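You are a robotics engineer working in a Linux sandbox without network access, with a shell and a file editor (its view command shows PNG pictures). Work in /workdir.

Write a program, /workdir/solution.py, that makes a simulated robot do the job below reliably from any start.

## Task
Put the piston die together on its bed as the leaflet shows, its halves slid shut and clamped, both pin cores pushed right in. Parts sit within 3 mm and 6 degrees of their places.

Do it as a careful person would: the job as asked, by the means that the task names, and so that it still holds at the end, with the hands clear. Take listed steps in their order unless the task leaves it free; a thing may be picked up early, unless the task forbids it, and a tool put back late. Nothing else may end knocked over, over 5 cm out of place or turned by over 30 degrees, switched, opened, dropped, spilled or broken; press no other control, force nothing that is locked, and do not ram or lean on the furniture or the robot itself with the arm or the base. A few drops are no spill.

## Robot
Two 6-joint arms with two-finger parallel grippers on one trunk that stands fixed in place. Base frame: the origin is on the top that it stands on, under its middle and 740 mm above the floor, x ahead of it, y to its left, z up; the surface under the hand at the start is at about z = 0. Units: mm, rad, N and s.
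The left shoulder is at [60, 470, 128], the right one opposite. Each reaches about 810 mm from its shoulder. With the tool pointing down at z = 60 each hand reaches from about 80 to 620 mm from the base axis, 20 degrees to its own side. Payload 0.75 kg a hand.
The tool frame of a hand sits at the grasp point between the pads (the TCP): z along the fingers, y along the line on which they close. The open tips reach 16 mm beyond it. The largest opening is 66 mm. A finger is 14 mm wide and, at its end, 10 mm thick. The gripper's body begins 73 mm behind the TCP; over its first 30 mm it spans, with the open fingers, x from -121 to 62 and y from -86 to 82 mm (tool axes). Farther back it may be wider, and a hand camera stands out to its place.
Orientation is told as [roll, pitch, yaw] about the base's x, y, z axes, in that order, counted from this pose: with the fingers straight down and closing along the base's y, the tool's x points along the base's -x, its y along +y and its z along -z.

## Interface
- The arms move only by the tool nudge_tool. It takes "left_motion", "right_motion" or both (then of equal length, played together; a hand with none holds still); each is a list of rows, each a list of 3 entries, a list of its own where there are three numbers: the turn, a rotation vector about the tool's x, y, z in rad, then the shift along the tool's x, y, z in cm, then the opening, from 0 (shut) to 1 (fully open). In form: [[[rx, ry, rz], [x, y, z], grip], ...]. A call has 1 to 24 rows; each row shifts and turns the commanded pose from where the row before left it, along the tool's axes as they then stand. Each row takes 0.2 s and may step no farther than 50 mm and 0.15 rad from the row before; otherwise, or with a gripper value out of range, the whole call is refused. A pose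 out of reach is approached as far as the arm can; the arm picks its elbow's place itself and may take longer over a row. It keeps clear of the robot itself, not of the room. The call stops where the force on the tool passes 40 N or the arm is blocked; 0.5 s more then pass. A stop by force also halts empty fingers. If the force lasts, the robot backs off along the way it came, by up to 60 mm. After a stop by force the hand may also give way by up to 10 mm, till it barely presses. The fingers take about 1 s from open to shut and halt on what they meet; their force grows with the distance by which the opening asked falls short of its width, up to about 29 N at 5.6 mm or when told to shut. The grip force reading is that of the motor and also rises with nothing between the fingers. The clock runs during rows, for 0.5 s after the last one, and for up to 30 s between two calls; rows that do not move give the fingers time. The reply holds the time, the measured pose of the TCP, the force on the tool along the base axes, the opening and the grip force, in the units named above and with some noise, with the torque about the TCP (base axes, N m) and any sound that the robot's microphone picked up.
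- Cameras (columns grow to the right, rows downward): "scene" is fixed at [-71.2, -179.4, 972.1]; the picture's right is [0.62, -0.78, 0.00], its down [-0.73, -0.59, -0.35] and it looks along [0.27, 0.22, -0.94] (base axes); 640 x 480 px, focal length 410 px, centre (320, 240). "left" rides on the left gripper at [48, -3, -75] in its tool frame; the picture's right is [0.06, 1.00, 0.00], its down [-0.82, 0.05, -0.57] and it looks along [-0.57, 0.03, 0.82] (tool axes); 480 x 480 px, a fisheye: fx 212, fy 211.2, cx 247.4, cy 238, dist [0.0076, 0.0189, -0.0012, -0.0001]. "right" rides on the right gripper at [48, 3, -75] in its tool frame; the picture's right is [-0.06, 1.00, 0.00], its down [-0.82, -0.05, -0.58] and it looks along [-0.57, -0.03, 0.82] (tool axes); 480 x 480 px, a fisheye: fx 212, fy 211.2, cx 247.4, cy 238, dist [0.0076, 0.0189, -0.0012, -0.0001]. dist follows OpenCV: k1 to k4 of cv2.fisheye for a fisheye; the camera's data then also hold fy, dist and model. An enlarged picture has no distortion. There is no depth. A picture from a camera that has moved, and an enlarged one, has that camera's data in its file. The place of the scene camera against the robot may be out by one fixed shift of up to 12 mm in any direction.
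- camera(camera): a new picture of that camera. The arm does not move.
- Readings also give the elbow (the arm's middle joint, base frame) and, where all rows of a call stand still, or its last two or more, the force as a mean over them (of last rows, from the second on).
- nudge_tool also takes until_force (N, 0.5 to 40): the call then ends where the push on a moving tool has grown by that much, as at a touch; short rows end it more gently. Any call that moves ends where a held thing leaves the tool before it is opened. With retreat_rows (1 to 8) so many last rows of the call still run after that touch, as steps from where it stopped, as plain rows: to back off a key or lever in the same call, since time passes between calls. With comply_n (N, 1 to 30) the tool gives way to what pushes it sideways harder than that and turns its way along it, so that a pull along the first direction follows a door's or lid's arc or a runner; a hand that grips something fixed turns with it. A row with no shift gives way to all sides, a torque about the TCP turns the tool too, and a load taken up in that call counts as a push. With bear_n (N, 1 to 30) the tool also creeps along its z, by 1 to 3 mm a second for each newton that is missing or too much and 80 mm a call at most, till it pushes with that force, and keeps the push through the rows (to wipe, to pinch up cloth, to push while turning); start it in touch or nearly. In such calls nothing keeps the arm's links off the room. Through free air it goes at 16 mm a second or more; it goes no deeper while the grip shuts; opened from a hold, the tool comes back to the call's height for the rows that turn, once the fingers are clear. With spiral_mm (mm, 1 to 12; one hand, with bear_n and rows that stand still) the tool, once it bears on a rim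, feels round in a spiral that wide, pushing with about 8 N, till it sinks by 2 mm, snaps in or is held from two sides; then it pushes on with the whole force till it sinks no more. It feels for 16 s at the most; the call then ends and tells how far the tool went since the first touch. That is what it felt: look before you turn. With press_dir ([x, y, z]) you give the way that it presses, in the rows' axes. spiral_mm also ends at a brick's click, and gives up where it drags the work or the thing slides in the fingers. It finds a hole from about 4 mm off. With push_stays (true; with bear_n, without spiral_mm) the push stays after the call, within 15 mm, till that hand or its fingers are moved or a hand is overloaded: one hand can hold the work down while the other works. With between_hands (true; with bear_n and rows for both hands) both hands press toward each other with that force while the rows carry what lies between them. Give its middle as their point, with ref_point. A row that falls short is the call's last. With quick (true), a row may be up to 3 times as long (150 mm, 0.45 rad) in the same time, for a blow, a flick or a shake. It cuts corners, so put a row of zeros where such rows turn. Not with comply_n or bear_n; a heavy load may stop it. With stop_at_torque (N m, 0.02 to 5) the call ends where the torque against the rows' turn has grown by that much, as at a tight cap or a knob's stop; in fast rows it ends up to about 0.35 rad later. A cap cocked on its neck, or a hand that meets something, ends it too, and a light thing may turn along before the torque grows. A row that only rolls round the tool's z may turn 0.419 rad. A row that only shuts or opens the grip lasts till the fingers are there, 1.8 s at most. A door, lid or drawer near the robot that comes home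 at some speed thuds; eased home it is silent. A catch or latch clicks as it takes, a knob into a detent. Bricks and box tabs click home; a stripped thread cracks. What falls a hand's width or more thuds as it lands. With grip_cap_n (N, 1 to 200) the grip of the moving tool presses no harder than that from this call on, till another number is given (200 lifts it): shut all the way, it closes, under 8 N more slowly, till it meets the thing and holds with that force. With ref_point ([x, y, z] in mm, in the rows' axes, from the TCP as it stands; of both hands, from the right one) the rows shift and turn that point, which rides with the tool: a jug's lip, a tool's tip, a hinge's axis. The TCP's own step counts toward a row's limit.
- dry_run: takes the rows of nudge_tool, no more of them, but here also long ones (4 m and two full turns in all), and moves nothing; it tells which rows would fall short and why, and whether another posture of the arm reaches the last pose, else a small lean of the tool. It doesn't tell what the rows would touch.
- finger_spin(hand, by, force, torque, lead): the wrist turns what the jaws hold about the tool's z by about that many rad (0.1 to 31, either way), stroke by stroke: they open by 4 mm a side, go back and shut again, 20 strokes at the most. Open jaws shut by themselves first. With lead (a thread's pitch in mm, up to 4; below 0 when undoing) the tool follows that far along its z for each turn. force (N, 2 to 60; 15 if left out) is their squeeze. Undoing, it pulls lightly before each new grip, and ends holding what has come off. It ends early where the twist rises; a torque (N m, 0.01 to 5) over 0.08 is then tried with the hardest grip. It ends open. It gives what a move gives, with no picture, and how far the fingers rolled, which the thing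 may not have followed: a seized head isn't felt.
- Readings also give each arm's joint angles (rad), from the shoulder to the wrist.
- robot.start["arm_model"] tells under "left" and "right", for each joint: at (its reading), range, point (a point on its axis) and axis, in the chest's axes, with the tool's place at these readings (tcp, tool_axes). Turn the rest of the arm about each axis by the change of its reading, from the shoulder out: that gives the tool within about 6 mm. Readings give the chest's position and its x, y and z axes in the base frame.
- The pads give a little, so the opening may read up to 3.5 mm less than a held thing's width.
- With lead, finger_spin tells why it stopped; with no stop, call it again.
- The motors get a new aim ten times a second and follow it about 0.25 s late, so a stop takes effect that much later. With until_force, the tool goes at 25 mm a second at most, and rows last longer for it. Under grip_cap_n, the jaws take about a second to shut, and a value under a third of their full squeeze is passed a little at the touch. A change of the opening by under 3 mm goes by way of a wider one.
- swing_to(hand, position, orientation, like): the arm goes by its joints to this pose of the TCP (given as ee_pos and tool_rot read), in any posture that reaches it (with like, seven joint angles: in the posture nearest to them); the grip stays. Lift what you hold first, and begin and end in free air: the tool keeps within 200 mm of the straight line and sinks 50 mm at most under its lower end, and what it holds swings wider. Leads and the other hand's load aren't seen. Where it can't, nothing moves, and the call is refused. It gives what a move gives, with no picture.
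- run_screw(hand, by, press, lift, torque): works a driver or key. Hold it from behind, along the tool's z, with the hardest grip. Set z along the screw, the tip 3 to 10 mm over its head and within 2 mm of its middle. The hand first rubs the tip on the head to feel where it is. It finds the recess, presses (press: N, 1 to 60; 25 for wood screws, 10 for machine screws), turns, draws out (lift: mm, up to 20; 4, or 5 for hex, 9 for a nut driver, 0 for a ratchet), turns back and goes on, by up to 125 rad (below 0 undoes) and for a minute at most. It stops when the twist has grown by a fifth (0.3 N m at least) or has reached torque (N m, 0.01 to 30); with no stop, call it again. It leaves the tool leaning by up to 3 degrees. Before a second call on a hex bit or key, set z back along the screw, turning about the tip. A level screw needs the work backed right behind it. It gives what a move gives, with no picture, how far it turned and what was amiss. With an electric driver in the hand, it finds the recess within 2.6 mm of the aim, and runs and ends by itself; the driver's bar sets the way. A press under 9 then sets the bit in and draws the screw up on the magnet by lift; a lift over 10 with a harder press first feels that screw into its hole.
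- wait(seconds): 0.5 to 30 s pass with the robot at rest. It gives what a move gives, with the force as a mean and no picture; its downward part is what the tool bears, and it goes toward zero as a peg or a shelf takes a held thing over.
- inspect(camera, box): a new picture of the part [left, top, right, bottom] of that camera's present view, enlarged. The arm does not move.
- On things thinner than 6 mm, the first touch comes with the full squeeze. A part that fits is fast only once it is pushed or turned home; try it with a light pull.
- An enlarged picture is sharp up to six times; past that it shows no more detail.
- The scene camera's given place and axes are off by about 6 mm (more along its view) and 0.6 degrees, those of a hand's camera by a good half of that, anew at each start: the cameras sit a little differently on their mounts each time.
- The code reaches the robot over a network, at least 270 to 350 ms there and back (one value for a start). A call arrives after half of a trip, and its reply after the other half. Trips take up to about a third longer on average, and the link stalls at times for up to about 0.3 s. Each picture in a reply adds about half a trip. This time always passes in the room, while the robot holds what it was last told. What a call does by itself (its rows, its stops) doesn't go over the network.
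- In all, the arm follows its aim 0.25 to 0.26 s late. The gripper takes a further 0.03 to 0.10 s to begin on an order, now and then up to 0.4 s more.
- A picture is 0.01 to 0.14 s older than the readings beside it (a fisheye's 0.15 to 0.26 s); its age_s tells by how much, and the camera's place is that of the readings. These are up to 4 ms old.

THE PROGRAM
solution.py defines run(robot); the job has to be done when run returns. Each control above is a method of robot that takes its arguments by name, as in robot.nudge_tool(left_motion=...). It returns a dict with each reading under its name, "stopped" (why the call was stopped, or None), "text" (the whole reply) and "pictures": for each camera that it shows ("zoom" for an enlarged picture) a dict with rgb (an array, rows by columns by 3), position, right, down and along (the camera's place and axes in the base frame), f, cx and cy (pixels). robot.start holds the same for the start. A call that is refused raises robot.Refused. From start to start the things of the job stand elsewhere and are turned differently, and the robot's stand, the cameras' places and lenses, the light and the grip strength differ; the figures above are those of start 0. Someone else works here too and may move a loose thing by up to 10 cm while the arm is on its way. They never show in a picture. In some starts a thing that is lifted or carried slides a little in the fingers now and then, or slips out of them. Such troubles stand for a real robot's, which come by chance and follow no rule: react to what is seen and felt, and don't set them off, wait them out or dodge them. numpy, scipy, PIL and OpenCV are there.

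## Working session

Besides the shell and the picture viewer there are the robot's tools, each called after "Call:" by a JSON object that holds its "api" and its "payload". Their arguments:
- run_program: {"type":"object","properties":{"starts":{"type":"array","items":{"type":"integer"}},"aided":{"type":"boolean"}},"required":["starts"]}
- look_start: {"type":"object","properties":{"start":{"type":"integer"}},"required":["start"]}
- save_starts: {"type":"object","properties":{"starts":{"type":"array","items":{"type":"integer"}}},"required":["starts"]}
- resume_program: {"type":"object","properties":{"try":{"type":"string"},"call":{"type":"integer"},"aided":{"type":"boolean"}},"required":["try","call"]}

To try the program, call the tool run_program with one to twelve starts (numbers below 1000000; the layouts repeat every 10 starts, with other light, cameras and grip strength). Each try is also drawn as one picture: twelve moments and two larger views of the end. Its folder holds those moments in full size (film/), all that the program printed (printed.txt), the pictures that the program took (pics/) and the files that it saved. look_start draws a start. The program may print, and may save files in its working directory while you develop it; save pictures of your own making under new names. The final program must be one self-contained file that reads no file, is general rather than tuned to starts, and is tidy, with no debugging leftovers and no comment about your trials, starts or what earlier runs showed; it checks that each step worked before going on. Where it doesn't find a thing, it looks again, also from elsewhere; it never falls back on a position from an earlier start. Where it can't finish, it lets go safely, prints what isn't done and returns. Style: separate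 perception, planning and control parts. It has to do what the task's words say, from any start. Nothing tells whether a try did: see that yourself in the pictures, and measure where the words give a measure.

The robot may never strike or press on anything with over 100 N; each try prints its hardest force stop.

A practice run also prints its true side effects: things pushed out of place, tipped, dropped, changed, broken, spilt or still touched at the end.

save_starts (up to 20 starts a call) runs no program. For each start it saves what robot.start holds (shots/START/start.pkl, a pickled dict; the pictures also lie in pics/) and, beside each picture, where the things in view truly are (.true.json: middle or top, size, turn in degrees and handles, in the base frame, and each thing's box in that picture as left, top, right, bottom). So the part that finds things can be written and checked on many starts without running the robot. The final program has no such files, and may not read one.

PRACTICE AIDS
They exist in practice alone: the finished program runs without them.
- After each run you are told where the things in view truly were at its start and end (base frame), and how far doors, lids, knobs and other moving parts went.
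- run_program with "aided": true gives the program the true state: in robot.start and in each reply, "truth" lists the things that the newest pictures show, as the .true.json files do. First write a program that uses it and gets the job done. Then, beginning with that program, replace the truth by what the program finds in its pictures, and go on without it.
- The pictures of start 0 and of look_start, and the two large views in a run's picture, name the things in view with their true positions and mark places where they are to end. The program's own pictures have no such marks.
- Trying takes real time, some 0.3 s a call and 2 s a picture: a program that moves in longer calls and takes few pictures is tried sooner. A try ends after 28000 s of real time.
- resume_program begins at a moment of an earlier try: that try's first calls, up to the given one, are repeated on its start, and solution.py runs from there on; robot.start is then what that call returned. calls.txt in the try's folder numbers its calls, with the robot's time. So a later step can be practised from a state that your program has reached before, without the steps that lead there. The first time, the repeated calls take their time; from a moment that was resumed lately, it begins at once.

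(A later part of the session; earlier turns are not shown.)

```bash
cd /workdir && cat src/00*.py 2>/dev/null; cat src/10_geometry.py src/20_models.py
```

```text
import math

import cv2
import numpy as np
from scipy.spatial.transform import Rotation


# =============================================================================================
# Geometry
# =============================================================================================

def turn(vector):
    return Rotation.from_rotvec(vector).as_matrix()


def turn_vector(matrix):
    return Rotation.from_matrix(matrix).as_rotvec()


def about_x(degrees):
    return turn([math.radians(degrees), 0.0, 0.0])


def about_y(degrees):
    return turn([0.0, math.radians(degrees), 0.0])


def about_z(degrees):
    return turn([0.0, 0.0, math.radians(degrees)])


def lever(arm):
    """How a step (shift, turn) of a body moves its point that lies so far from its origin."""
    return np.block([[np.eye(3), np.cross(arm, np.eye(3))], [np.zeros((3, 3)), np.eye(3)]])


def unit(vector):
    return vector / (np.linalg.norm(vector, axis=-1, keepdims=True) + 1e-12)


def square(matrix):
    """The turn nearest to a matrix of rounded axes."""
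    left, _, right = np.linalg.svd(matrix)
    return left @ right


def wrap(degrees, period=360.0):
    return (degrees + period / 2) % period - period / 2


class Pose:
    """A rigid placement: turn R, then shift t (mm)."""

    def __init__(self, t=(0, 0, 0), R=None):
        self.t = np.array(t, float)
        self.R = np.eye(3) if R is None else np.array(R, float)

    def __matmul__(self, other):
        return Pose(self.R @ other.t + self.t, self.R @ other.R)

    def __call__(self, points):
        return np.asarray(points, float) @ self.R.T + self.t

    @property
    def inverse(self):
        return Pose(-self.R.T @ self.t, self.R.T)

    @property
    def yaw(self):
        return math.degrees(math.atan2(self.R[1, 0] - self.R[0, 1], self.R[0, 0] + self.R[1, 1]))

    @property
    def tilt(self):
        return math.degrees(math.acos(np.clip(self.R[2, 2], -1, 1)))

    def shifted(self, by):
        return Pose(self.t + by, self.R)

    def stepped(self, step):
        """Shifted by step[:3] and turned about its own origin by step[3:], in the parent's axes."""
        return Pose(self.t + step[:3], turn(step[3:]) @ self.R)

    def minus(self, other):
        """The step that leads from the other pose to this one."""
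        return np.r_[self.t - other.t, turn_vector(self.R @ other.R.T)]

    def toward(self, other, share):
        return self.stepped(other.minus(self) * share)


UP = np.array([0.0, 0.0, 1.0])
MIRROR = Pose(R=np.diag([1.0, -1.0, 1.0]))


def placed(x=0.0, y=0.0, z=0.0, yaw=0.0):
    return Pose([x, y, z], about_z(yaw))


class Mesh:
    """A solid's flat faces. A face is (loops, material); its first loop runs anticlockwise seen
    from outside, and further loops are holes and run the other way."""

    def __init__(self, faces):
        index, points, fans, starts, normals, offsets, sides = {}, [], [], [], [], [], {}
        self.materials = np.array([material for _, material in faces])
        for number, (loops, _) in enumerate(faces):
            outer = np.asarray(loops[0], float)
            normal = unit(np.cross(outer - outer[0], np.roll(outer, -1, 0) - outer[0]).sum(0))
            normals.append(normal)
            offsets.append(normal @ outer.mean(0))
            starts.append(len(fans))
            for loop in loops:
                ids = []
                for point in loop:
                    ids.append(index.setdefault(tuple(np.round(point, 4) + 0.0), len(points)))
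                    if ids[-1] == len(points):
                        points.append(point)
                fans += [(ids[0], a, b) for a, b in zip(ids[1:], ids[2:])]
                for a, b in zip(ids, ids[1:] + ids[:1]):
                    sides.setdefault((min(a, b), max(a, b)), []).append(number)
        self.points = np.array(points, float)
        self.fans = np.array(fans)
        self.fan_face = np.repeat(np.arange(len(faces)), np.diff(starts + [len(fans)]))
        self.normals, self.offsets = np.array(normals), np.array(offsets)
        pairs = [(key, owners[i:i + 2]) for key, owners in sides.items()
                 for i in range(0, len(owners) - 1, 2)]
        self.edges = np.array([key for key, _ in pairs])
        self.edge_faces = np.array([owners for _, owners in pairs])
        bend = (self.normals[self.edge_faces[:, 0]] * self.normals[self.edge_faces[:, 1]]).sum(1)
        self.sharp = bend < math.cos(math.radians(32))
        self.low, self.high = self.points.min(0), self.points.max(0)
        self.centre = (self.low + self.high) / 2
        self.radius = np.linalg.norm(self.points - self.centre, axis=1).max()

    def cast(self, eye, rays):
        """Distance to the first face along each unit ray from the eye, and that face's number."""
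        depth, face = np.full(len(rays), np.inf), np.zeros(len(rays), int)
        away = self.centre - eye
        along = rays @ away
        near = np.flatnonzero(away @ away - along * np.abs(along) < self.radius ** 2
                              if away @ away > self.radius ** 2 else np.ones(len(rays), bool))
        height = self.normals @ eye - self.offsets
        keep = height[self.fan_face] > 1e-6
        if not len(near) or not keep.any():
            return depth, face
        a, b, c = (self.points[self.fans[keep, k]] - eye for k in range(3))
        walls = np.stack([np.cross(a, b), np.cross(b, c), np.cross(c, a)])
        sign = np.sign((walls[0] * c).sum(1))
        walls = (walls * sign[:, None]).astype(np.float32)
        faces, first = np.unique(self.fan_face[keep], return_index=True)
        for chunk in np.array_split(near, len(near) // 2000 + 1):
            d = rays[chunk].astype(np.float32).T
            inside = (walls[0] @ d >= 0) & (walls[1] @ d >= 0) & (walls[2] @ d >= 0)
            hit = np.add.reduceat(inside * sign[:, None].astype(np.int8), first, axis=0) != 0
            which, ray = np.nonzero(hit)
            slope = (self.normals[faces[which]] * rays[chunk[ray]]).sum(1)
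            distance = height[faces[which]] / np.maximum(-slope, 1e-9)
            order = np.argsort(-distance)
            depth[chunk[ray[order]]] = distance[order]
            face[chunk[ray[order]]] = faces[which[order]]
        return depth, face

    def surface(self, spacing):
        """Points all over the outside, about so far apart, and the material at each."""
        points, materials = [], []
        for axis in range(3):
            across = [k for k in range(3) if k != axis]
            steps = [np.arange(self.low[k] - 2.7, self.high[k] + 3, spacing) for k in across]
            targets = np.tile(self.centre, (len(steps[0]) * len(steps[1]), 1))
            targets[:, across] = np.stack(np.meshgrid(*steps), -1).reshape(-1, 2)
            for side in (-1, 1):
                eye = self.centre + side * 40 * self.radius * np.eye(3)[axis]
                rays = unit(targets - eye)
                depth, face = self.cast(eye, rays)
                met = np.isfinite(depth)
                points.append(eye + rays[met] * depth[met, None])
                materials.append(self.materials[face[met]])
        return np.concatenate(points), np.concatenate(materials)


def rectangle(x0, x1, y0, y1):
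    return np.array([[x0, y0], [x1, y0], [x1, y1], [x0, y1]], float)


def oblong(half_x, half_y, x=0.0, y=0.0):
    return rectangle(x - half_x, x + half_x, y - half_y, y + half_y)


def arc(radius, start, end, count, x=0.0, y=0.0):
    angles = np.radians(np.linspace(start, end, count))
    return np.c_[x + radius * np.cos(angles), y + radius * np.sin(angles)]


def circle(radius, x=0.0, y=0.0, count=24):
    return arc(radius, 0, 360, count + 1, x, y)[:-1]


def at_height(outline, z):
    return np.c_[outline, np.full(len(outline), float(z))]


def walls_between(rings, material):
    count = len(rings[0])
    return [([[low[i], low[(i + 1) % count], high[(i + 1) % count], high[i]]], material)
            for low, high in zip(rings, rings[1:]) for i in range(count)]


def solid(levels, material, holes=()):
    """Faces of a body whose anticlockwise outline passes through the levels (outline, z) from
    the bottom up. Each hole lists its levels from the top down."""
    rings = [at_height(*level) for level in levels]
    faces = walls_between(rings, material)
    top, bottom = [rings[-1]], [rings[0][::-1]]
    for hole in holes:
        inner = [at_height(*level) for level in hole]
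        faces += walls_between(inner, material)
        top.append(inner[0][::-1])
        if hole[-1][1] > levels[0][1]:
            faces.append(([inner[-1]], material))
        else:
            bottom.append(inner[-1])
    return faces + [(top, material), (bottom, material)]


def prism(outline, z0, z1, material, holes=()):
    return solid([(outline, z0), (outline, z1)], material, holes)


def turned(profile, material, bore=(), count=24, x=0.0, y=0.0):
    """A body of revolution: (radius, z) of the outside going up and of the bore going down."""
    outside, inside = ([(circle(r, x, y, count), z) for r, z in p] for p in (profile, bore))
    return solid(outside, material, [inside] if inside else [])


def moved(faces, pose):
    order = 1 if np.linalg.det(pose.R) > 0 else -1
    return [([pose(loop)[::order] for loop in loops], material) for loops, material in faces]
# =============================================================================================
# Models: the shapes of the die's parts, of their racks and of the gripper (mm)
# =============================================================================================

TABLE, DARK, STEEL, BRASS, IRON, CREAM, RUST, RED, BLUE, PINK, CLAY, WHITE, BLACK = range(13)

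BED_TOP, DISC_TOP, HALF_HEIGHT = 21.1, 26.3, 47.6
DIE_TOP = BED_TOP + HALF_HEIGHT
LYING = about_x(-90)


def bolts(xs, ys, z):
    return [face for x in xs for y in ys
            for face in turned([(5.0, z), (5.0, z + 0.7)], STEEL, count=12, x=x, y=y)]


def bed_faces():
    """The origin lies on the table under the die's axis; the halves slide along y."""
    sockets = [[(oblong(*size), DISC_TOP), (oblong(*size), BED_TOP + 0.5)]
               for size in ((13.0, 4.96), (9.77, 4.26, 0, 12.83), (9.77, 4.26, 0, -12.83))]
    return (prism(rectangle(-114.7, 89.5, -97.85, 97.85), 0, 10.1, DARK)
            + prism(rectangle(-89.7, 64.0, -97.85, 97.85), 10.1, BED_TOP, DARK)
            + prism(rectangle(-77.2, -68.8, -95.85, 95.85), BED_TOP, 29.2, BRASS)
            + prism(rectangle(42.95, 51.4, -95.85, 95.85), BED_TOP, 29.2, BRASS)
            + prism(circle(23.5, count=28), BED_TOP, DISC_TOP, STEEL, sockets)
            + bolts((-103.9, 79.1), (-87, 87), 10.1))


def rack_faces(plate, bolt, block=None):
    faces = prism(oblong(*plate), 0, 3, DARK) + bolts((-bolt[0], bolt[0]), (-bolt[1], bolt[1]), 3)
    return faces + (prism(oblong(*block[:2]), 3, block[2], DARK) if block else [])


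def band(radius, y0, y1, count=4):
    """The outline of a disc's slice between two chords."""
    a0, a1 = np.degrees(np.arcsin([y0 / radius, y1 / radius]))
    return np.r_[arc(radius, a0, a1, count), arc(radius, 180 - a1, 180 - a0, count)]


def side_core_faces():
    """The origin lies on the die's axis, level with the shoulder above the tenon."""
    body, top = band(19.2, 6.7, 17.5), band(16.9, 6.7, 15.3)
    return (solid([(body, 0), (body, 28.0), (top, 31.5)], CREAM)
            + prism(oblong(9, 3.5, 0, 12.8), -14, 0, CREAM))


def wedge_faces():
    body, top = band(19.1, -5.8, 5.8, 3), band(17.0, -5.7, 5.7, 3)
    return (solid([(body, 0), (body, 28.5), (top, 31.5)], RUST)
            + prism(oblong(12, 4.2), -14, 0, RUST))


def half_faces():
    """The left half. The origin lies at its foot on the die's axis, with y out of the joint."""
    def outline(bore, sprue):
        return np.r_[[[40, 0], [40, 35.9], [-12, 35.9], [-30, 17], [-66, 17], [-66, 0]],
                     arc(sprue, 180, 0, 9, -50), arc(bore, 180, 0, 13)]

    dowel_hole = [(circle(5.3, 28.8, 26, 14), z) for z in (HALF_HEIGHT, 38.0)]
    faces = prism(outline(23.9, 4.7), 0, 37.6, IRON) + solid(
        [(outline(26.5, 12.3), 37.6), (outline(26.5, 12.3), HALF_HEIGHT - 1),
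         (outline(27.2, 13.4), HALF_HEIGHT)], IRON, [dowel_hole])
    for x0, x1 in ((-87.9, -66), (40, 61.8)):
        tab, top = rectangle(x0, x1, 0, 7.7), rectangle(x0, x1, 0, 5.7)
        faces += solid([(tab, 26), (tab, 43.4), (top, 45.4)], IRON)
    boss = turned([(11.1, 30), (11.1, 43.9)], IRON, [(7.8, 43.9), (7.8, 36.5)], 20)
    return faces + moved(boss, Pose([0, 0, 19.4], LYING))


def clamp_faces():
    bridge, top = oblong(7.9, 15), oblong(7.1, 14.2)
    faces = solid([(bridge, 18.4), (bridge, 32.6), (top, 33.4)], RED)
    foot, leg = rectangle(-7.9, 7.9, 10.7, 15), rectangle(-7.9, 7.9, 8.6, 15)
    for yaw in (0, 180):
        faces += moved(solid([(foot, 0), (leg, 3.6), (leg, 18.4)], RED), placed(yaw=yaw))
    return faces


def pin_faces():
    """The origin lies where the shank leaves the head, with z toward the head."""
    return (turned([(4.6, -26), (6, -24.6), (6, 0)], STEEL, count=20)
            + turned([(9.6, 0), (10.6, 1), (10.6, 17), (9.6, 18)], BRASS))


def crown_faces():
    outline = np.r_[arc(31, 92, 268, 15), arc(10.4, -92, 0, 6, 29, -26), arc(10.4, 0, 92, 6, 29, 26)]
    holes = [[(circle(6.06, 29, y, 14), z) for z in (9.3, 0)] for y in (-26, 26)]
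    return prism(outline, 0, 9.3, BLUE, holes) + turned(
        [(18.85, 9.3), (18.85, 22.6), (18.1, 23.4)], BLUE,
        [(14.5, 23.4), (13.35, 22.4), (13.35, 9.8), (8.4, 9.8), (8.4, 9.35)], 28)


def finger_faces():
    """In the tool's axes, with y counted from half of the opening."""
    root = np.array([[-24.8, 6.63], [20.3, 6.63], [19.9, 31.8], [-19.9, 31.8]])
    return solid([(root, -45), (rectangle(-0.8, 9.1, -0.38, 1.0), 16)], BLACK)


def leaflet_faces():
    """The origin lies at the middle of the card's foot; it leans away along x."""
    return moved(prism(rectangle(0, 2, -210, 210), 0, 297, CREAM), Pose(R=about_y(26)))


FINGER = Mesh(finger_faces())
KNUCKLE = Mesh(prism(rectangle(-28, 25, 7, 50), -85, -44.9, BLACK))
PALM = Mesh(prism(rectangle(-121, 8, -86, 86), -103, -71, BLACK))
FINGERTIPS = np.array([4.15, 0.0, 16.0])
FULL_GAP = 66.0

SHAPES = {
    "leaflet": leaflet_faces(),
    "bed": bed_faces(),
    "core rack": rack_faces((31.8, 74.9), (23.8, 67), (17.8, 74.9, 19.0)),
    "pin rack": rack_faces((25.7, 31.8), (19, 25)),
    "dowel rack": rack_faces((51.6, 17.9), (44, 10), (36.9, 12.8, 12.9)),
    "side core": side_core_faces(),
    "wedge core": wedge_faces(),
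    "left half": half_faces(),
    "right half": moved(half_faces(), MIRROR),
    "clamp": clamp_faces(),
    "pin core": pin_faces(),
    "dowel": turned([(3.8, 0), (4.95, 1.15), (4.95, 28.6), (3.8, 29.7)], STEEL, count=20),
    "ring insert": turned([(25.9, 0), (25.9, 8.9), (25.3, 9.5)], BLACK,
                          [(21.8, 9.5), (21.2, 8.9), (21.2, 0)], 32),
    "foam filter": turned([(12, 0), (12, 15.7), (11.2, 16.5)], PINK),
    "crown die": crown_faces(),
    "pouring cup": turned([(16, 0), (16, 18), (20.5, 32), (21.05, 39.7)], CLAY,
                          [(17.95, 39.7), (12, 2)], 28),
    "feeder sleeve": turned([(13.05, 0), (13.05, 34.9), (12.45, 35.5)], WHITE,
                            [(7.9, 35.5), (7.9, 0)], 28),
}

# What each rack holds, and where.
SEATS = {
    "core rack": [("side core", placed(0, 38.9, 19)), ("side core", placed(0, -38.9, 19, 180)),
                  ("wedge core", placed(0, 0, 19))],
    "pin rack": [("pin core", Pose([0, 4, 15], LYING))],
    "dowel rack": [("dowel", placed(-24, 0, 4)), ("dowel", placed(24, 0, 4))],
}

# Each material's lightness, redness and yellowness against the table's, and how much they vary.
COLOURS = {
    DARK: ((-0.6, -0.10, -0.32), (0.5, 0.05, 0.07)),
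    STEEL: ((0.05, -0.11, -0.28), (0.5, 0.06, 0.08)),
    BRASS: ((-0.1, 0.05, 0.32), (0.6, 0.12, 0.18)),
    IRON: ((-0.6, -0.05, -0.20), (0.6, 0.05, 0.08)),
    CREAM: ((0.15, -0.07, -0.18), (0.45, 0.08, 0.06)),
    RUST: ((-0.4, 0.34, 0.03), (0.5, 0.09, 0.09)),
    RED: ((-0.45, 0.67, -0.15), (0.6, 0.22, 0.14)),
    BLUE: ((-0.6, -0.18, -0.45), (0.7, 0.06, 0.07)),
    PINK: ((0.0, 0.19, -0.22), (0.5, 0.07, 0.08)),
    CLAY: ((-0.65, 0.22, 0.15), (0.7, 0.10, 0.11)),
    WHITE: ((0.15, -0.09, -0.22), (0.4, 0.06, 0.07)),
    BLACK: ((-0.8, -0.06, -0.22), (0.35, 0.05, 0.10)),
}

# How many times a thing repeats itself in a turn about its z (0: it is round).
REPEATS = {"wedge core": 2, "clamp": 2, "dowel rack": 2, "core rack": 2, "pin core": 0, "dowel": 0,
           "ring insert": 0, "foam filter": 0, "pouring cup": 0, "feeder sleeve": 0}


class Kind:
    """A sort of thing: its mesh, and points all over it as it looks when it is sought."""

    def __init__(self, name):
        self.name, self.mesh, self.repeats = name, Mesh(SHAPES[name]), REPEATS.get(name, 1)
        self.spacing = max(1.6, self.mesh.radius / 38)
        self.points, self.materials = self.mesh.surface(self.spacing)
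        held = [face for part, seat in SEATS.get(name, []) for face in moved(SHAPES[part], seat)]
        self.whole = Mesh(SHAPES[name] + held) if held else self.mesh
        self.looks = self.whole.surface(self.spacing) if held else (self.points, self.materials)


KINDS = {name: Kind(name) for name in SHAPES}
```

```bash
cd /workdir && cat src/25_kin.py src/30_vision.py
```

```text
# =============================================================================================
# Models: the arms
# =============================================================================================

POINTING_DOWN = np.diag([-1.0, 1.0, -1.0])


def read_tool(readings, hand):
    turned_by = Rotation.from_euler("xyz", readings[hand + "_tool_rot"]).as_matrix()
    return Pose(readings[hand + "_ee_pos"], turned_by @ POINTING_DOWN)


def read_camera(data):
    return Pose(data["position"], square(np.array([data["right"], data["down"], data["along"]]).T))


class Linkage:
    """An arm's six moving joints, in the base frame."""

    def __init__(self, start, hand):
        model = start["arm_model"][hand]
        chest = Pose(start["chest position"], np.array(start["chest axes"]).T)
        self.moving = [i for i, (low, high) in enumerate(model["range"]) if high > low]
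        self.home, self.range, points, axes = (
            np.array(model[key], float)[self.moving] for key in ("at", "range", "point", "axis"))
        self.points, self.axes = chest(points), unit(axes @ chest.R.T)
        self.tool = chest @ Pose(model["tcp"], square(np.array(model["tool_axes"]).T))

    def forward(self, angles):
        """The tool's pose, and the step it makes for a turn of each joint."""
        R, t, points, axes = np.eye(3), np.zeros(3), [], []
        for point, axis, own in zip(self.points, self.axes,
                                    turn(self.axes * (angles - self.home)[:, None])):
            points.append(R @ point + t)
            axes.append(R @ axis)
            R, t = R @ own, R @ (point - own @ point) + t
        tool = Pose(t, R) @ self.tool
        return tool, np.c_[np.cross(axes, tool.t - points), axes].T

    def inverse(self, pose, near):
        """The joint angles next to `near` that give the pose, or come nearest to it."""
        angles, weights = np.array(near, float), np.r_[1, 1, 1, 200, 200, 200]
        for _ in range(40):
            tool, jacobian = self.forward(angles)
            miss, jacobian = pose.minus(tool) * weights, jacobian * weights[:, None]
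            if np.abs(miss).max() < 0.005:
                break
            step = np.linalg.solve(jacobian.T @ jacobian + 4 * np.eye(6), jacobian.T @ miss)
            angles += step * min(1.0, 0.4 / np.abs(step).max())
        return angles


class Calibration:
    """Where an arm's tool and camera truly are for its readings. A Kalman filter follows the
    offsets of the joints, of the tool and of the base, and a rest that passes as the arm moves."""

    PASSING = np.r_[[0.7] * 3, [0.005] * 3]

    def __init__(self, start, hand):
        self.linkage = Linkage(start, hand)
        self.mount = read_tool(start, hand).inverse @ read_camera(start["pictures"][hand])
        self.fingers = Pose()
        self.state = np.zeros(24)
        self.covariance = np.diag(np.r_[0.02, 0.02, 0.02, 0.05, 0.05, 0.06, [4.0] * 3, [0.02] * 3,
                                        8.0, 8.0, 3.0, [0.005] * 3, self.PASSING] ** 2)

    def _flange(self, angles):
        joints, tool, base, passing = self.state.reshape(4, 6)
        bare, jacobian = self.linkage.forward(angles + joints)
        return (Pose().stepped(base) @ bare @ Pose().stepped(tool)).stepped(passing), jacobian

    def tool(self, angles):
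        return self._flange(angles)[0] @ self.fingers

    def angles_for(self, pose, near):
        joints, tool, base, passing = self.state.reshape(4, 6)
        bare = (Pose().stepped(base).inverse @ (pose @ self.fingers.inverse).stepped(-passing)
                @ Pose().stepped(tool).inverse)
        return self.linkage.inverse(bare, near + joints) - joints

    @property
    def camera_in_tool(self):
        return self.fingers.inverse @ self.mount

    def _camera(self, angles):
        flange, jacobian = self._flange(angles)
        camera = flange @ self.mount
        slopes = np.c_[jacobian, np.kron(np.eye(2), flange.R), lever(flange.t), np.eye(6)]
        return camera, lever(camera.t - flange.t) @ slopes

    def camera(self, angles):
        pose, slopes = self._camera(angles)
        placement = Placement(pose)
        placement.information = np.linalg.inv(slopes @ self.covariance @ slopes.T)
        return placement

    def learn(self, angles, camera):
        """Takes in a camera's placement that was fitted from this filter's own forecast."""
        _, slopes = self._camera(angles)
        forecast = slopes @ self.covariance @ slopes.T
        gain = self.covariance @ slopes.T @ np.linalg.inv(forecast)
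        for _ in range(3):
            self.state += gain @ camera.pose.minus(self._camera(angles)[0])
        self.covariance += gain @ (camera.covariance - forecast) @ gain.T

    def travel(self, distance):
        kept = np.r_[np.ones(18), np.full(6, 0.85 * math.exp(-distance / 150))]
        drift = np.r_[np.full(6, 0.001 * distance / 300), np.zeros(12)]
        self.state *= kept
        self.covariance = (self.covariance * np.outer(kept, kept)
                           + np.diag(np.r_[drift ** 2, (1 - kept[18:] ** 2) * self.PASSING ** 2]))
# =============================================================================================
# Perception: fitting models to the edges in pictures
# =============================================================================================

class Placement:
    """A pose to be estimated, with what was believed of it before: a mean and its information."""

    def __init__(self, pose, spread=None, axes=None):
        self.pose = self.prior = pose
        self.information = None if spread is None else information_of(spread, axes)
        self.covariance = None


def information_of(spread, axes=None):
    """Information of spreads along and about three axes (mm, degrees)."""
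    spread = np.r_[spread[:3], np.radians(spread[3:])]
    frame = np.kron(np.eye(2), np.eye(3) if axes is None else axes)
    return frame @ np.diag(spread ** -2.0) @ frame.T


class Body:
    """A mesh at a placement. One that isn't matched only hides what lies behind it."""

    def __init__(self, mesh, placement, matched=True, offset=None):
        self.mesh, self.placement, self.matched = mesh, placement, matched
        self.offset = offset or Pose()

    @property
    def pose(self):
        return self.placement.pose @ self.offset


class Picture:
    """One camera picture with its lens. Points are given in the camera's own axes."""

    def __init__(self, data, table=(5.0, 0.16, 0.34)):
        self.rgb = data["rgb"]
        self.size = np.array(self.rgb.shape[1::-1])
        self.focal = np.array([data["f"], data.get("fy", data["f"])], float)
        self.centre = np.array([data["cx"], data["cy"]], float) - 0.5
        self.distortion = data["dist"] if data.get("model") == "fisheye" else None
        self.logs = np.log(cv2.GaussianBlur(self.rgb.astype(np.float32), (0, 0), 0.7) + 12.0)
        red, green, blue = self.logs.transpose(2, 0, 1)
        self.colours = np.dstack([self.logs.mean(2), red - green, green - blue])
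        wooden = ((np.abs(self.colours - [5.1, 0.17, 0.34]) < [0.7, 0.13, 0.14])).all(2)
        self.table = np.median(self.colours[wooden], 0) if wooden.sum() > 2000 else table

    def _bent(self, angle):
        return angle * (1 + sum(k * angle ** (2 * i + 2) for i, k in enumerate(self.distortion)))

    def project(self, points):
        if self.distortion is None:
            return self.centre + self.focal * points[..., :2] / np.maximum(points[..., 2:], 1e-3)
        radius = np.linalg.norm(points[..., :2], axis=-1, keepdims=True) + 1e-9
        angle = np.arctan2(radius, points[..., 2:])
        return self.centre + self.focal * self._bent(angle) * points[..., :2] / radius

    def rays(self, pixels):
        flat = (np.asarray(pixels, float) - self.centre) / self.focal
        if self.distortion is None:
            return unit(np.c_[flat, np.ones(len(flat))])
        radius = np.linalg.norm(flat, axis=1, keepdims=True) + 1e-9
        angles = np.linspace(0, 1.8, 400)
        angle = np.interp(radius, self._bent(angles), angles)
        return np.c_[np.sin(angle) * flat / radius, np.cos(angle)]

    def shows(self, pixels, margin=3):
        inside = ((pixels > margin) & (pixels < self.size - 1 - margin)).all(-1)
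        if self.distortion is not None:
            inside &= np.linalg.norm(pixels - self.centre, axis=-1) < 240 - margin
        return inside

    def sample(self, image, pixels):
        grid = pixels.astype(np.float32)
        return cv2.remap(image, grid[..., 0], grid[..., 1], cv2.INTER_LINEAR,
                         borderMode=cv2.BORDER_REPLICATE)

    def likeness(self, pixels, material):
        """How much the colour at a grid of pixels is like the material's, from 0 to 1."""
        middle, spread = COLOURS[material]
        miss = (((self.sample(self.colours, pixels) - self.table - middle) / spread) ** 2).sum(-1)
        return (1 / (1 + (miss / 2) ** 2)).astype(np.float32)


def cast(bodies, eye, rays):
    """What each ray meets first: its distance, the body's number, the normal and the material."""
    depth, owner = np.full(len(rays), 1e5), np.full(len(rays), -1)
    normal, material = np.zeros((len(rays), 3)), np.zeros(len(rays), int)
    for number, body in enumerate(bodies):
        pose = body.pose
        distance, face = body.mesh.cast(pose.inverse(eye), rays @ pose.R)
        closer = distance < depth
        depth[closer], owner[closer] = distance[closer], number
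        normal[closer] = body.mesh.normals[face[closer]] @ pose.R.T
        material[closer] = body.mesh.materials[face[closer]]
    return depth, owner, normal, material


class EdgePoints:
    """Points along those edges of the bodies that should show in a picture."""

    def __init__(self, picture, camera, bodies, spacing=6.0):
        self.picture, self.camera, self.bodies = picture, camera, bodies
        found = [self._candidates(number, body, spacing)
                 for number, body in enumerate(bodies) if body.matched]
        self.owner, self.edge, self.fraction, self.local, self.tangent = (
            np.concatenate(column) for column in zip(*found))
        self.materials = np.zeros((len(self.owner), 2), int)
        self.normal = np.zeros((len(self.owner), 2))
        seen = self.in_camera()
        self.keep(picture.shows(picture.project(seen)) & (seen[:, 2] > 5))
        self._keep_visible()

    def __len__(self):
        return len(self.owner)

    def _candidates(self, number, body, spacing):
        mesh, to_camera = body.mesh, self.camera.pose.inverse @ body.pose
        eye = to_camera.inverse.t
        facing = (mesh.normals @ eye > mesh.offsets)[mesh.edge_faces]
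        edges = np.flatnonzero((facing[:, 0] != facing[:, 1]) | (mesh.sharp & facing.all(1)))
        start, end = (mesh.points[mesh.edges[edges, k]] for k in range(2))
        pixels = np.linalg.norm(unit(end - eye) - unit(start - eye), axis=1) * self.picture.focal[0]
        counts = np.diff(np.r_[0, np.floor(np.cumsum(pixels / spacing) + 0.5)]).astype(int)
        which = np.repeat(np.arange(len(edges)), counts)
        rank = np.arange(len(which)) - np.repeat(np.cumsum(counts) - counts, counts)
        fraction = (rank + 0.5) / counts[which]
        span = (end - start)[which]
        return (np.full(len(which), number), edges[which], fraction,
                start[which] + fraction[:, None] * span, unit(span))

    def keep(self, mask):
        for name in ("owner", "edge", "fraction", "local", "tangent", "materials", "normal"):
            setattr(self, name, getattr(self, name)[mask])

    def in_world(self, along=0.0):
        points = self.local + along * self.tangent
        for number in np.unique(self.owner):
            points[self.owner == number] = self.bodies[number].pose(points[self.owner == number])
        return points

    def in_camera(self, along=0.0):
        return self.camera.pose.inverse(self.in_world(along))

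    def pixels(self):
        return self.picture.project(self.in_camera())

    def _keep_visible(self):
        """Looks just beside each point on both sides, and keeps it where the two differ."""
        pose, count = self.camera.pose, len(self)
        seen = self.in_camera()
        pixels, distance = self.picture.project(seen), np.linalg.norm(seen, axis=1)
        along = unit(self.picture.project(self.in_camera(0.05)) - pixels)
        self.normal = along[:, ::-1] * [1, -1]
        beside = np.concatenate([pixels - 0.7 * self.normal, pixels + 0.7 * self.normal])
        depth, owner, normal, material = (
            value.reshape(2, count, *value.shape[1:])
            for value in cast(self.bodies, pose.t, self.picture.rays(beside) @ pose.R.T))
        slack = 0.4 + 2.0 * distance / self.picture.focal[0]
        unhidden = (depth > distance - slack).all(0) & (owner == self.owner).any(0)
        differs = ((material[0] != material[1]) | ((normal[0] * normal[1]).sum(1) < 0.87)
                   | (np.abs(depth[0] - depth[1]) > 2 * slack + 1.5))
        self.materials = material.T
        self.keep(unhidden & differs)

    def profiles(self, reach):
        """Strength of the picture's edges at each pixel up to `reach` across each point."""
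        pixels, steps = self.pixels(), np.arange(-reach - 2, reach + 3)
        line = pixels[:, None] + steps[None, :, None] * self.normal[:, None]
        along = self.normal[:, None, ::-1] * [1, -1]
        rows = [self.picture.sample(self.picture.logs, line + k * along) for k in (-1.5, 0, 1.5)]
        colour = sum(rows) / 3
        change = colour[:, 2:] - colour[:, :-2]
        light = change.mean(2)
        strength = np.sqrt(light ** 2 + 3.0 * ((change - light[..., None]) ** 2).sum(2))
        lengthwise = np.abs(rows[2] - rows[0]).mean(2)[:, 1:-1]
        return strength, strength > 0.9 * lengthwise, self.picture.shows(line[:, 1:-1], 1)

    def search(self, reach, hypotheses=3):
        """Notes the picture's best edges across each point, and how much each is to be trusted."""
        strength, aligned, inside = self.profiles(reach)
        before, middle, after = strength[:, :-2], strength[:, 1:-1], strength[:, 2:]
        peak = (middle > before) & (middle >= after) & (aligned & inside)[:, 1:-1]
        trust = np.where(peak, np.clip((middle - 0.025) / (middle + 0.08), 0, 1), 0)
        place = np.arange(-reach, reach + 1) + 0.5 * (before - after) / np.minimum(
            before - 2 * middle + after, -1e-6)
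        rank = trust * np.exp(-0.5 * (np.arange(-reach, reach + 1) / reach) ** 2)
        best = np.argsort(-rank, axis=1)[:, :hypotheses]
        self.trust = np.take_along_axis(trust, best, 1)
        self.found = (np.where(self.trust > 0, np.take_along_axis(place, best, 1), 0)
                      + (self.pixels() * self.normal).sum(1)[:, None])

    def misses(self):
        return self.found - (self.pixels() * self.normal).sum(1)[:, None]

    def pull(self, blur):
        """Each point's weight and its way to the edges that it may belong to, in pixels."""
        miss = self.misses()
        share = self.trust * np.exp(-0.5 * (miss / blur) ** 2)
        total = share.sum(1)
        return total / (total + 0.15), (share * miss).sum(1) / (total + 1e-9)

    def slopes(self):
        """For each free placement, how its six steps move each point across its edge."""
        seen, world, pose = self.in_camera(), self.in_world(), self.camera.pose
        here = self.picture.project(seen)
        slope = np.stack([((self.picture.project(seen + 0.01 * axis) - here) * self.normal).sum(1)
                          for axis in np.eye(3)], 1) * 100 @ pose.R.T
        result = {}
        if self.camera.information is not None:
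            result[self.camera] = -np.c_[slope, np.cross(world - pose.t, slope)]
        for number in np.unique(self.owner):
            placement = self.bodies[number].placement
            if placement.information is not None:
                own = (self.owner == number)[:, None]
                rows = own * np.c_[slope, np.cross(world - placement.pose.t, slope)]
                result[placement] = result.get(placement, 0) + rows
        return result

    def support(self, body=None, within=1.3):
        """How many of a body's points lie on an edge of the picture, and how many were sought."""
        own = np.ones(len(self), bool) if body is None else self.owner == self.bodies.index(body)
        hit = ((self.trust > 0.1) & (np.abs(self.misses()) < within)).any(1)
        return int((hit & own).sum()), int(own.sum())


def adjust(point_sets, blurs):
    """Moves all free placements till the points lie on the edges found, ever more narrowly."""
    for blur in blurs:
        terms = [(points.slopes(), *points.pull(blur)) for points in point_sets if len(points)]
        free = list({placement: None for slopes, _, _ in terms for placement in slopes})
        if not free:
            return
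        slots = {placement: slice(6 * i, 6 * i + 6) for i, placement in enumerate(free)}
        matrix, vector = np.zeros((6 * len(free),) * 2), np.zeros(6 * len(free))
        for slopes, weight, way in terms:
            rows = np.zeros((len(way), len(vector)))
            for placement, block in slopes.items():
                rows[:, slots[placement]] = block
            weight = weight / (1.5 * max(blur, 1.0)) ** 2
            matrix += rows.T @ (rows * weight[:, None])
            vector += rows.T @ (weight * way)
        for placement, slot in slots.items():
            matrix[slot, slot] += placement.information
            vector[slot] += placement.information @ placement.prior.minus(placement.pose)
        covariance = np.linalg.inv(matrix)
        step = covariance @ vector
        for placement, slot in slots.items():
            placement.pose = placement.pose.stepped(step[slot])
            placement.covariance = covariance[slot, slot]


def fit(views, reaches=(10, 4), spacing=6.0):
    """Fits the free placements to views (picture, camera, bodies); gives their edge points."""
    for reach in reaches:
        point_sets = [EdgePoints(picture, camera, bodies, spacing)
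                      for picture, camera, bodies in views]
        for points in point_sets:
            if len(points):
                points.search(reach)
            else:
                points.trust = points.found = np.zeros((0, 1))
        adjust(point_sets, np.geomspace(reach / 2, max(0.8, reach / 8), 6))
    return point_sets


def best_shift(points, reach):
    """The shift in the picture, up to `reach` pixels, that lays the most points on edges."""
    strength, aligned, inside = points.profiles(int(reach * 1.5))
    score = (strength / (strength + 0.15) * (aligned & inside)).astype(np.float32)
    score = cv2.GaussianBlur(cv2.dilate(score, np.ones((1, 3))), (7, 1), 1.5)
    score -= cv2.blur(score, (21, 1))
    steps = np.arange(-reach, reach + 1, max(1, reach // 20))
    shifts = np.stack(np.meshgrid(steps, steps), -1).reshape(-1, 2)
    column = np.rint(points.normal @ shifts.T).astype(int) + score.shape[1] // 2
    return shifts[np.argmax(np.take_along_axis(score, column, 1).sum(0))]
```

```bash
cd /workdir && cat src/35_find.py src/50_control.py; cat dev/env.py dev/log.py dev/exp2.py dev/truth.py build.sh
```

```text
# =============================================================================================
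# Perception: finding things and keeping track of them
# =============================================================================================

# How far a thing's place may be from the last estimate (mm and degrees, along and about x, y, z).
FIXED = (0.15, 0.15, 0.02, 0.01, 0.01, 0.1)
STANDING = (1.5, 1.5, 0.3, 0.2, 0.2, 1.5)
SEATED = (0.4, 0.4, 0.4, 0.7, 0.7, 0.7)
GUESSED = (6.0, 6.0, 0.3, 0.2, 0.2, 10.0)
FREE = (4.0, 4.0, 4.0, 6.0, 6.0, 6.0)


def covariance_of(spread):
    return np.linalg.inv(information_of(spread))


class Thing:
    """A part or fixture on the bench; its pose is None while it isn't known to lie anywhere."""

    def __init__(self, name):
        self.name, self.kind = name, KINDS[name]
        self.pose = self.covariance = self.drift = None

    def put(self, pose, spread, drift):
        self.pose, self.covariance, self.drift = pose, covariance_of(spread), drift

    def body(self, matched=True):
        placement = Placement(self.pose)
        if matched and self.drift is not None:
            placement.information = np.linalg.inv(self.covariance + covariance_of(self.drift))
        return Body(self.kind.mesh, placement, matched)

    @property
    def centre(self):
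        return self.pose(self.kind.mesh.centre)


class View:
    """A picture, the camera's placement, and the bodies that ride with the camera."""

    def __init__(self, picture, camera, riders):
        self.picture, self.camera, self.riders = picture, camera, riders

    def fixed(self):
        camera = Placement(self.camera.pose)
        return View(self.picture, camera,
                    [Body(body.mesh, camera, False, body.offset) for body in self.riders])

    def with_bodies(self, bodies):
        return self.picture, self.camera, bodies + self.riders

    def pixels(self, points):
        return self.picture.project(self.camera.pose.inverse(points))

    def sees(self, pixels, known=()):
        """Whether a grid of pixels lies in the picture, clear of the gripper and known bodies."""
        grid = np.stack(np.meshgrid(*(np.arange(1.5, n, 4) for n in self.picture.size)), -1)
        pose = self.camera.pose
        rays = self.picture.rays(grid.reshape(-1, 2)) @ pose.R.T
        clear = (cast(self.riders + list(known), pose.t, rays)[1] < 0).reshape(grid.shape[:2])
        near = self.picture.sample(cv2.blur(clear.astype(np.float32), (2, 2), anchor=(0, 0)), (pixels - 3.5) / 4)
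        return (near > 0.8) & self.picture.shows(pixels)

    def colour_match(self, body, others):
        """How well the visible surface of a body has its colours, and how much of it is visible."""
        kind_points = body.mesh.points[body.mesh.fans]
        random = np.random.default_rng(0)
        area = np.linalg.norm(np.cross(*(kind_points[:, k] - kind_points[:, 0] for k in (1, 2))), axis=1)
        chosen = kind_points[random.choice(len(area), 400, p=area / area.sum())]
        points = body.pose((random.dirichlet([1, 1, 1], 400)[:, :, None] * chosen).sum(1))
        eye, pixels = self.camera.pose.t, self.pixels(points)
        rays = unit(points - eye)
        on_body = cast([body], eye, rays)[1] == 0
        _, owner, _, materials = cast([body] + others + self.riders, eye, rays)
        seen = (owner == 0) & self.picture.shows(pixels)
        likeness = np.zeros(len(points))
        for material in np.unique(materials[seen]):
            own = seen & (materials == material)
            likeness[own] = self.picture.likeness(pixels[None, own], material)[0]
        return likeness.sum() / max(seen.sum(), 1), seen.sum() / max(on_body.sum(), 1)


def aim_camera(view, bodies, reach):
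    """Turns the camera so that the bodies' edges shift onto the picture's."""
    points = EdgePoints(*view.with_bodies(bodies), 8.0)
    if len(points) > 20:
        middle = points.pixels().mean(0)
        old, new = view.picture.rays([middle, middle + best_shift(points, reach)])
        view.camera.pose = view.camera.pose @ Pose(R=turn(np.cross(new, old)))


def slide_body(view, body, others, reach, normal=None):
    """Shifts a body across the line of sight, or in a plane, onto the picture's edges."""
    points = EdgePoints(*view.with_bodies([body] + others), 4.0)
    if len(points) > 10:
        eye, centre = view.camera.pose.t, points.in_world().mean(0)
        pixel = view.pixels(centre) + best_shift(points, reach)
        ray = view.camera.pose.R @ view.picture.rays([pixel])[0]
        normal = unit(centre - eye) if normal is None else normal
        body.placement.pose = body.placement.pose.shifted(
            eye + ray * ((centre - eye) @ normal) / (ray @ normal) - centre)


class Search:
    """Looks for a kind of thing in a view, by laying its outline over a map of the colours."""

    AREA = (-90.0, 620.0, -560.0, 560.0)

    def __init__(self, view, kind, height, known):
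        self.eye, self.kind, self.height = view.camera.pose.t, kind, height
        x0, x1, y0, y1 = self.AREA
        self.corner, self.cell = np.array([x0, y0]), kind.spacing / 0.8
        grid = np.stack(np.meshgrid(np.arange(x0, x1, self.cell), np.arange(y0, y1, self.cell),
                                    [height], indexing="ij"), -1)[:, :, 0]
        pixels = view.pixels(grid)
        self.seen = view.sees(pixels, known) & (unit(self.eye - grid)[..., 2] > 0.3)
        materials, counts = np.unique(kind.looks[1], return_counts=True)
        self.main, self.shares = materials[counts.argmax()], dict(zip(materials, counts / counts.sum()))
        self.maps = {m: np.where(self.seen, view.picture.likeness(pixels, m), np.float32(0.25))
                     for m in materials}

    def _seeds(self, count):
        """The cells round which the thing's colours stand out most."""
        size = 0.45 * self.kind.whole.radius / self.cell
        inner = {m: cv2.GaussianBlur(image * self.seen, (0, 0), size) for m, image in self.maps.items()}
        merit = inner[self.main] - 0.8 * cv2.GaussianBlur(self.maps[self.main] * self.seen, (0, 0), 2 * size)
        for material, share in self.shares.items():
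            merit = merit * np.minimum(1.0, 0.2 + inner[material] / (0.2 * share))
        peaks = np.argwhere((merit == cv2.dilate(merit, np.ones((int(size) + 2,) * 2))) & (merit > 0.03))
        return peaks[np.argsort(-merit[tuple(peaks.T)])[:count]]

    def _templates(self, pose, reach):
        """For each material, weights that reward it where it should show and not round about."""
        points, materials = pose(self.kind.looks[0]), self.kind.looks[1]
        order = np.argsort(points[:, 2])
        flat = self.eye + (points - self.eye) * ((self.height - self.eye[2])
                                                 / np.minimum(points[:, 2:] - self.eye[2], -20))
        cells = np.rint((flat[order, :2] - pose(self.kind.whole.centre)[:2]) / self.cell)
        cells = np.clip(cells.astype(int) + reach, 0, 2 * reach)
        shown = np.zeros((2 * reach + 1,) * 2, np.uint8)
        shown[cells[:, 0], cells[:, 1]] = materials[order]
        outline = cv2.dilate((shown > 0).astype(np.uint8), np.ones((3, 3)))
        halo = cv2.dilate(outline, np.ones((7, 7))) > outline
        counts = {m: (shown == m).sum() for m in self.maps}
        total = sum(math.sqrt(count) for count in counts.values())
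        weights = {m: (shown == m) / (math.sqrt(count) * total) for m, count in counts.items() if count}
        weights[self.main] = weights.get(self.main, 0) - halo / max(halo.sum(), 1)
        return weights

    def matches(self, turns, floor, seeds=5):
        """(score, pose) of the best place round each seed for each turn."""
        kind, found = self.kind, []
        reach = int(1.25 * kind.whole.radius / self.cell) + 6
        play = int(0.7 * kind.whole.radius / self.cell) + 3
        padded = {m: np.pad(image, reach + play, constant_values=0.25) for m, image in self.maps.items()}
        for i, j in self._seeds(seeds):
            window = np.s_[i:i + 2 * (reach + play) + 1, j:j + 2 * (reach + play) + 1]
            middle = self.corner + self.cell * np.array([i, j])
            for R in turns:
                pose = Pose(np.r_[middle - (R @ kind.whole.centre)[:2],
                                  floor - (kind.whole.points @ R[2]).min()], R)
                score = sum(cv2.matchTemplate(padded[m][window], weights.astype(np.float32), cv2.TM_CCORR)
                            for m, weights in self._templates(pose, reach).items())
                cell = np.array(np.unravel_index(score.argmax(), score.shape))
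                found.append((float(score.max()), pose.shifted(np.r_[(cell - play) * self.cell, 0])))
        return found


def turns_of(kind, rest=np.eye(3), span=360.0):
    """The different turns of a thing that rests this way up."""
    upright = abs(rest[2, 2]) > 0.9
    if upright and kind.repeats == 0:
        return [rest]
    span = min(span, 360.0 / kind.repeats if upright else 360.0)
    count = math.ceil(span / np.clip(800 / kind.whole.radius, 6, 20))
    return [about_z(span * ((k + 0.5) / count - 0.5)) @ rest for k in range(count)]


def candidates(views, kind, turns, known, floor=0.0, count=6):
    """The likeliest distinct poses of a kind of thing in the views, beside the known bodies."""
    height = floor + np.ptp(kind.whole.points @ turns[0][2]) / 2
    found = [match for view in views for match in Search(view, kind, height, known).matches(turns, floor)]
    best = []
    for score, pose in sorted(found, key=lambda match: -match[0]):
        apart = [pose.minus(other) for other in best]
        if score > 0.12 and all(np.linalg.norm(step[:3]) > 12 or np.linalg.norm(step[3:]) > 0.5
                                for step in apart):
            best.append(pose)
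        if len(best) == count:
            break
    return best


def judge(views, mesh, placement, others, reaches=(8, 4, 3)):
    """Fits a body to views whose cameras are known. Gives its share of edges that are found
    and how well its colours match, in the views that show enough of it."""
    body = Body(mesh, placement)
    views = [view.fixed() for view in views]
    views = [view for view in views if view.colour_match(body, others)[1] > 0.25]
    if not views:
        return 0.0, 0.0
    point_sets = fit([view.with_bodies([body] + others) for view in views], reaches, 3.0)
    hit, sought = np.sum([points.support(body) for points in point_sets], 0)
    colour, visible = np.array([view.colour_match(body, others) for view in views]).T
    return hit / max(sought, 15), float(colour @ visible / max(visible.sum(), 1e-6))
# =============================================================================================
# Control: moving a soft arm with sticky joints to where it should be
# =============================================================================================

class Friction:
    """How far each joint trails its command: the middle and the half-width of its dead band."""

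    def __init__(self):
        self.middle = np.zeros(6)
        self.width = np.array([2.3, 14.0, 8.0, 3.5, 4.5, 2.7]) / 1000
        self.covariance = np.array([np.diag([0.01, 0.3 * width]) ** 2 for width in self.width])

    def lead(self, way):
        return self.middle + way * self.width

    def learn(self, lag, way, driven, travel):
        self.covariance[:, 0, 0] += 0.0012 ** 2 + (0.03 * travel) ** 2
        self.covariance[:, 1, 1] += (0.02 * self.width) ** 2
        slopes = np.c_[np.ones(6), way]
        spread = np.einsum("jab,jb->ja", self.covariance, slopes)
        gain = spread / ((spread * slopes).sum(1) + 0.001 ** 2)[:, None] * driven[:, None]
        step = gain * (lag - self.lead(way))[:, None]
        self.middle = self.middle + step[:, 0]
        self.width = np.clip(self.width + step[:, 1], 0.0005, 0.04)
        self.covariance -= gain[:, :, None] * spread[:, None, :]

    def forget(self):
        self.middle = np.zeros(6)
        self.covariance[:, 0, 0] += 0.01 ** 2


def line(start, end, step=35.0):
    """Poses along a straight move, one for each row."""
    change = end.minus(start)
    count = math.ceil(max(np.linalg.norm(change[:3]) / step, np.linalg.norm(change[3:]) / 0.12,
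                          1e-6))
    return [start.toward(end, k / count) for k in range(1, count + 1)]


class Arm:
    """One arm and its gripper. All poses are true poses of the tool, as far as they are known."""

    def __init__(self, robot, hand):
        self.robot, self.hand = robot, hand
        self.calibration = Calibration(robot.start, hand)
        self.linkage = self.calibration.linkage
        self.friction = Friction()
        self._note(robot.start)
        self.aim, self.way = self.angles, np.zeros(6)
        self.opening = FULL_GAP

    @property
    def pose(self):
        return self.calibration.tool(self.angles)

    def _note(self, reply):
        angles = np.array(reply[self.hand + "_joint angles"], float)[self.linkage.moving]
        self.angles = self.linkage.inverse(read_tool(reply, self.hand), angles)
        self.gap = reply[self.hand + "_finger_gap"]
        self.stopped = reply["stopped"]

    def note_picture(self, data):
        """A picture's camera data are the newest reading of the arm's pose."""
        tool = read_camera(data) @ self.calibration.mount.inverse
        self.angles = self.linkage.inverse(tool, self.angles)

    def _rows(self, aims, opening):
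        rows, last = [], self.linkage.forward(self.aim)[0]
        for aim in aims:
            pose = self.linkage.forward(aim)[0]
            change = pose.minus(last)
            count = int(max(np.linalg.norm(change[:3]) / 49, np.linalg.norm(change[3:]) / 0.147)) + 1
            for left in range(count, 0, -1):
                step = last.inverse @ last.toward(pose, 1 / left)
                rows.append([turn_vector(step.R).tolist(), (step.t / 10).tolist(),
                             float(np.clip(opening / FULL_GAP, 0, 1))])
                last = last @ step
        return rows

    def _send(self, aims, **options):
        """Plays the joint aims; tells whether the arm got through all of them."""
        rows = self._rows(aims, self.opening)
        for first in range(0, len(rows), 24):
            reply = self.robot.nudge_tool(**{self.hand + "_motion": rows[first:first + 24]}, **options)
            self._note(reply)
            if self.stopped or "out of reach" in reply["text"]:
                self.aim = self.angles
                self.friction.forget()
                return False
        self.aim = aims[-1]
        return True

    def follow(self, poses, opening=None, touching=False, **options):
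        """Leads each joint through its dead band so that the tool passes through the poses."""
        self.opening = self.opening if opening is None else opening
        before = self.angles
        self.calibration.travel(np.linalg.norm(poses[-1].minus(self.pose) * [1, 1, 1, 100, 100, 100]))
        aims, aim, reached, driven = [], self.aim, self.angles, np.zeros(6, bool)
        for pose in poses:
            target = self.calibration.angles_for(pose, reached)
            moves = np.abs(target - reached) > 0.0009
            self.way = np.where(moves, np.sign(target - reached), self.way)
            aim = np.where(moves, target + self.friction.lead(self.way), aim)
            reached, driven = np.where(moves, target, reached), driven | moves
            aims.append(aim)
        through = self._send(aims, **options)
        if through and not touching:
            self.friction.learn(self.aim - self.angles, self.way, driven,
                                np.linalg.norm(self.angles - before))
        return through

    def go(self, pose, step=35.0, **options):
        return self.follow(line(self.pose, pose, step), **options)

    def sweep(self, start, end):
        """Poses from start to end at an even height, turning each joint the way that it can."""
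        first = self.calibration.angles_for(start, self.angles)
        last = posture_for(self.calibration, end)
        change = np.abs(last - first)
        count = math.ceil(max(np.linalg.norm(end.t - start.t) / 38,
                              np.linalg.norm((end.minus(start))[3:]) / 0.125, change[5] / 0.16)) + 1
        shares = np.interp(np.arange(1, count + 2), [0, 1, count, count + 1],
                           [0, 0.5 / count, 1 - 0.5 / count, 1])
        poses = [self.calibration.tool(first + share * (last - first)) for share in shares]
        return [Pose(start.t + share * (end.t - start.t), pose.R) for share, pose in zip(shares, poses)]

    def travel(self, pose, height, **options):
        """Goes up to the height, over and down to the pose."""
        here = self.pose
        start, end = (p.shifted(UP * max(0.0, height - p.t[2])) for p in (here, pose))
        poses = line(here, start) if start.t[2] > here.t[2] + 1 else []
        poses += self.sweep(start, end)
        poses += line(end, pose, 20) if end.t[2] > pose.t[2] + 1 else []
        return self.follow(poses + [pose], **options)

    def grip(self, opening, rows=1, **options):
        self.opening = opening
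        return self._send([self.aim] * rows, **options)


def posture_for(calibration, pose):
    """The joint angles for a pose with the elbow up and the forearm unrolled."""
    linkage = calibration.linkage
    reach = (pose.t - 200 * pose.R[:, 2] - linkage.points[1])[:2]
    home = (linkage.points[4] - linkage.points[1])[:2]
    waist = linkage.home[0] + linkage.axes[0, 2] * math.radians(wrap(math.degrees(
        math.atan2(reach[1], reach[0]) - math.atan2(home[1], home[0]))))
    guess = np.array([waist, 0.0, 1.6, 0.0, 1.5, 0.0])
    tool, jacobian = linkage.forward(guess)
    twist = tool.R.T @ pose.R
    guess[5] = math.radians(Pose(R=twist).yaw) * np.sign(jacobian[3:, 5] @ tool.R[:, 2])
    angles = calibration.angles_for(pose, guess)
    angles[5] = wrap(angles[5], 2 * math.pi)
    return angles
import glob
for f in sorted(glob.glob('/workdir/src/*.py'))+['/workdir/dev/tools.py']: exec(compile(open(f).read(),f,'exec'))


import pickle as _pickle
class Log:
    def __init__(s,robot): s.robot=robot; s.items=[('start',{},robot.start)]; s.start=robot.start; s.Refused=robot.Refused; s.tag=''
    def __getattr__(s,name):
        def f(**k):
            r=getattr(s.robot,name)(**k); r['tag']=s.tag; s.items.append((name,k,r)); return r
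        return f
    def save(s): _pickle.dump(s.items,open('log.pkl','wb'))
np.set_printoptions(precision=2,suppress=True,linewidth=170)
def down(x,y,z,yaw=0): return Pose([x,y,z],about_z(yaw)@POINTING_DOWN)
def run(robot):
    robot=Log(robot)
    try:
        for h,s in (('left',1),('right',-1)):
            a=Arm(robot,h)
            for p,g in ((down(215,150*s,215,-20*s),66),(down(320,270*s,200,-20*s),35),(down(110,190*s,190,-80*s),15)):
                robot.tag=('survey',h); ok=a.travel(p,190,opening=g); e=a.pose.minus(p)
                print(h,ok,e[:3],np.degrees(e[3:]),a.gap)
                robot.camera(camera=h)
            a.travel(down(260,400*s,220),200,opening=66)
    finally: robot.save()
import json,pickle
MESH={k:Mesh(v) for k,v in SHAPES.items()}
def true_poses(start,T=None):
    T=T or json.load(open(f'/workdir/shots/{start%10}/pics/000_scene.true.json'))['things']; dy=T[2]['centre'][1]-320; out=[]
    out.append(('bed',placed(210,dy)))
    for n,p in (('core rack',placed(275,320+dy)),('pin rack',placed(170,286+dy)),('pin rack',placed(170,-286+dy,0,180)),('dowel rack',placed(230,-385+dy))):
        out.append((n,p)); out+=[(k,p@s) for k,s in SEATS[n]]
    for t in T:
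        n=t['name']; x,y,z=t['centre']; yaw=t['yaw']+90
        if n=='left die half': out.append(('left half',placed(x,y,0,yaw)@Pose([12,-22,0])))
        elif n=='right die half': out.append(('right half',placed(x,y,0,yaw)@Pose([12,22,0])))
        elif n=='die clamp': out.append(('clamp',placed(x,y,0,yaw)))
        elif n=='crown die': out.append((n,placed(x,y,0,yaw)@Pose([-5,0,0])))
        elif n in SHAPES and n not in('side core','wedge core','pin core','dowel'): out.append((n,placed(x,y,0,yaw)))
    return out
def grip_bodies(gap,pl,off=Pose(),matched=False):
    out=[]
    for m in (Pose(),MIRROR):
        o=off@m@Pose([0,gap/2,0]); out+=[Body(FINGER,pl,matched,o),Body(KNUCKLE,pl,False,o)]
    return out+[Body(PALM,pl,False,off)]
#!/bin/bash
# build.sh [dev files...] : concatenates src into solution.py, then any dev tail
cd /workdir; : > solution.py
for f in src/*.py; do cat $f >> solution.py; printf '\n\n' >> solution.py; done
for f in "$@"; do cat $f >> solution.py; done
python - <<'P'
s=open('/workdir/solution.py').read().rstrip()+'\n'; open('/workdir/solution.py','w').write(s); compile(s,'solution.py','exec')
P
```

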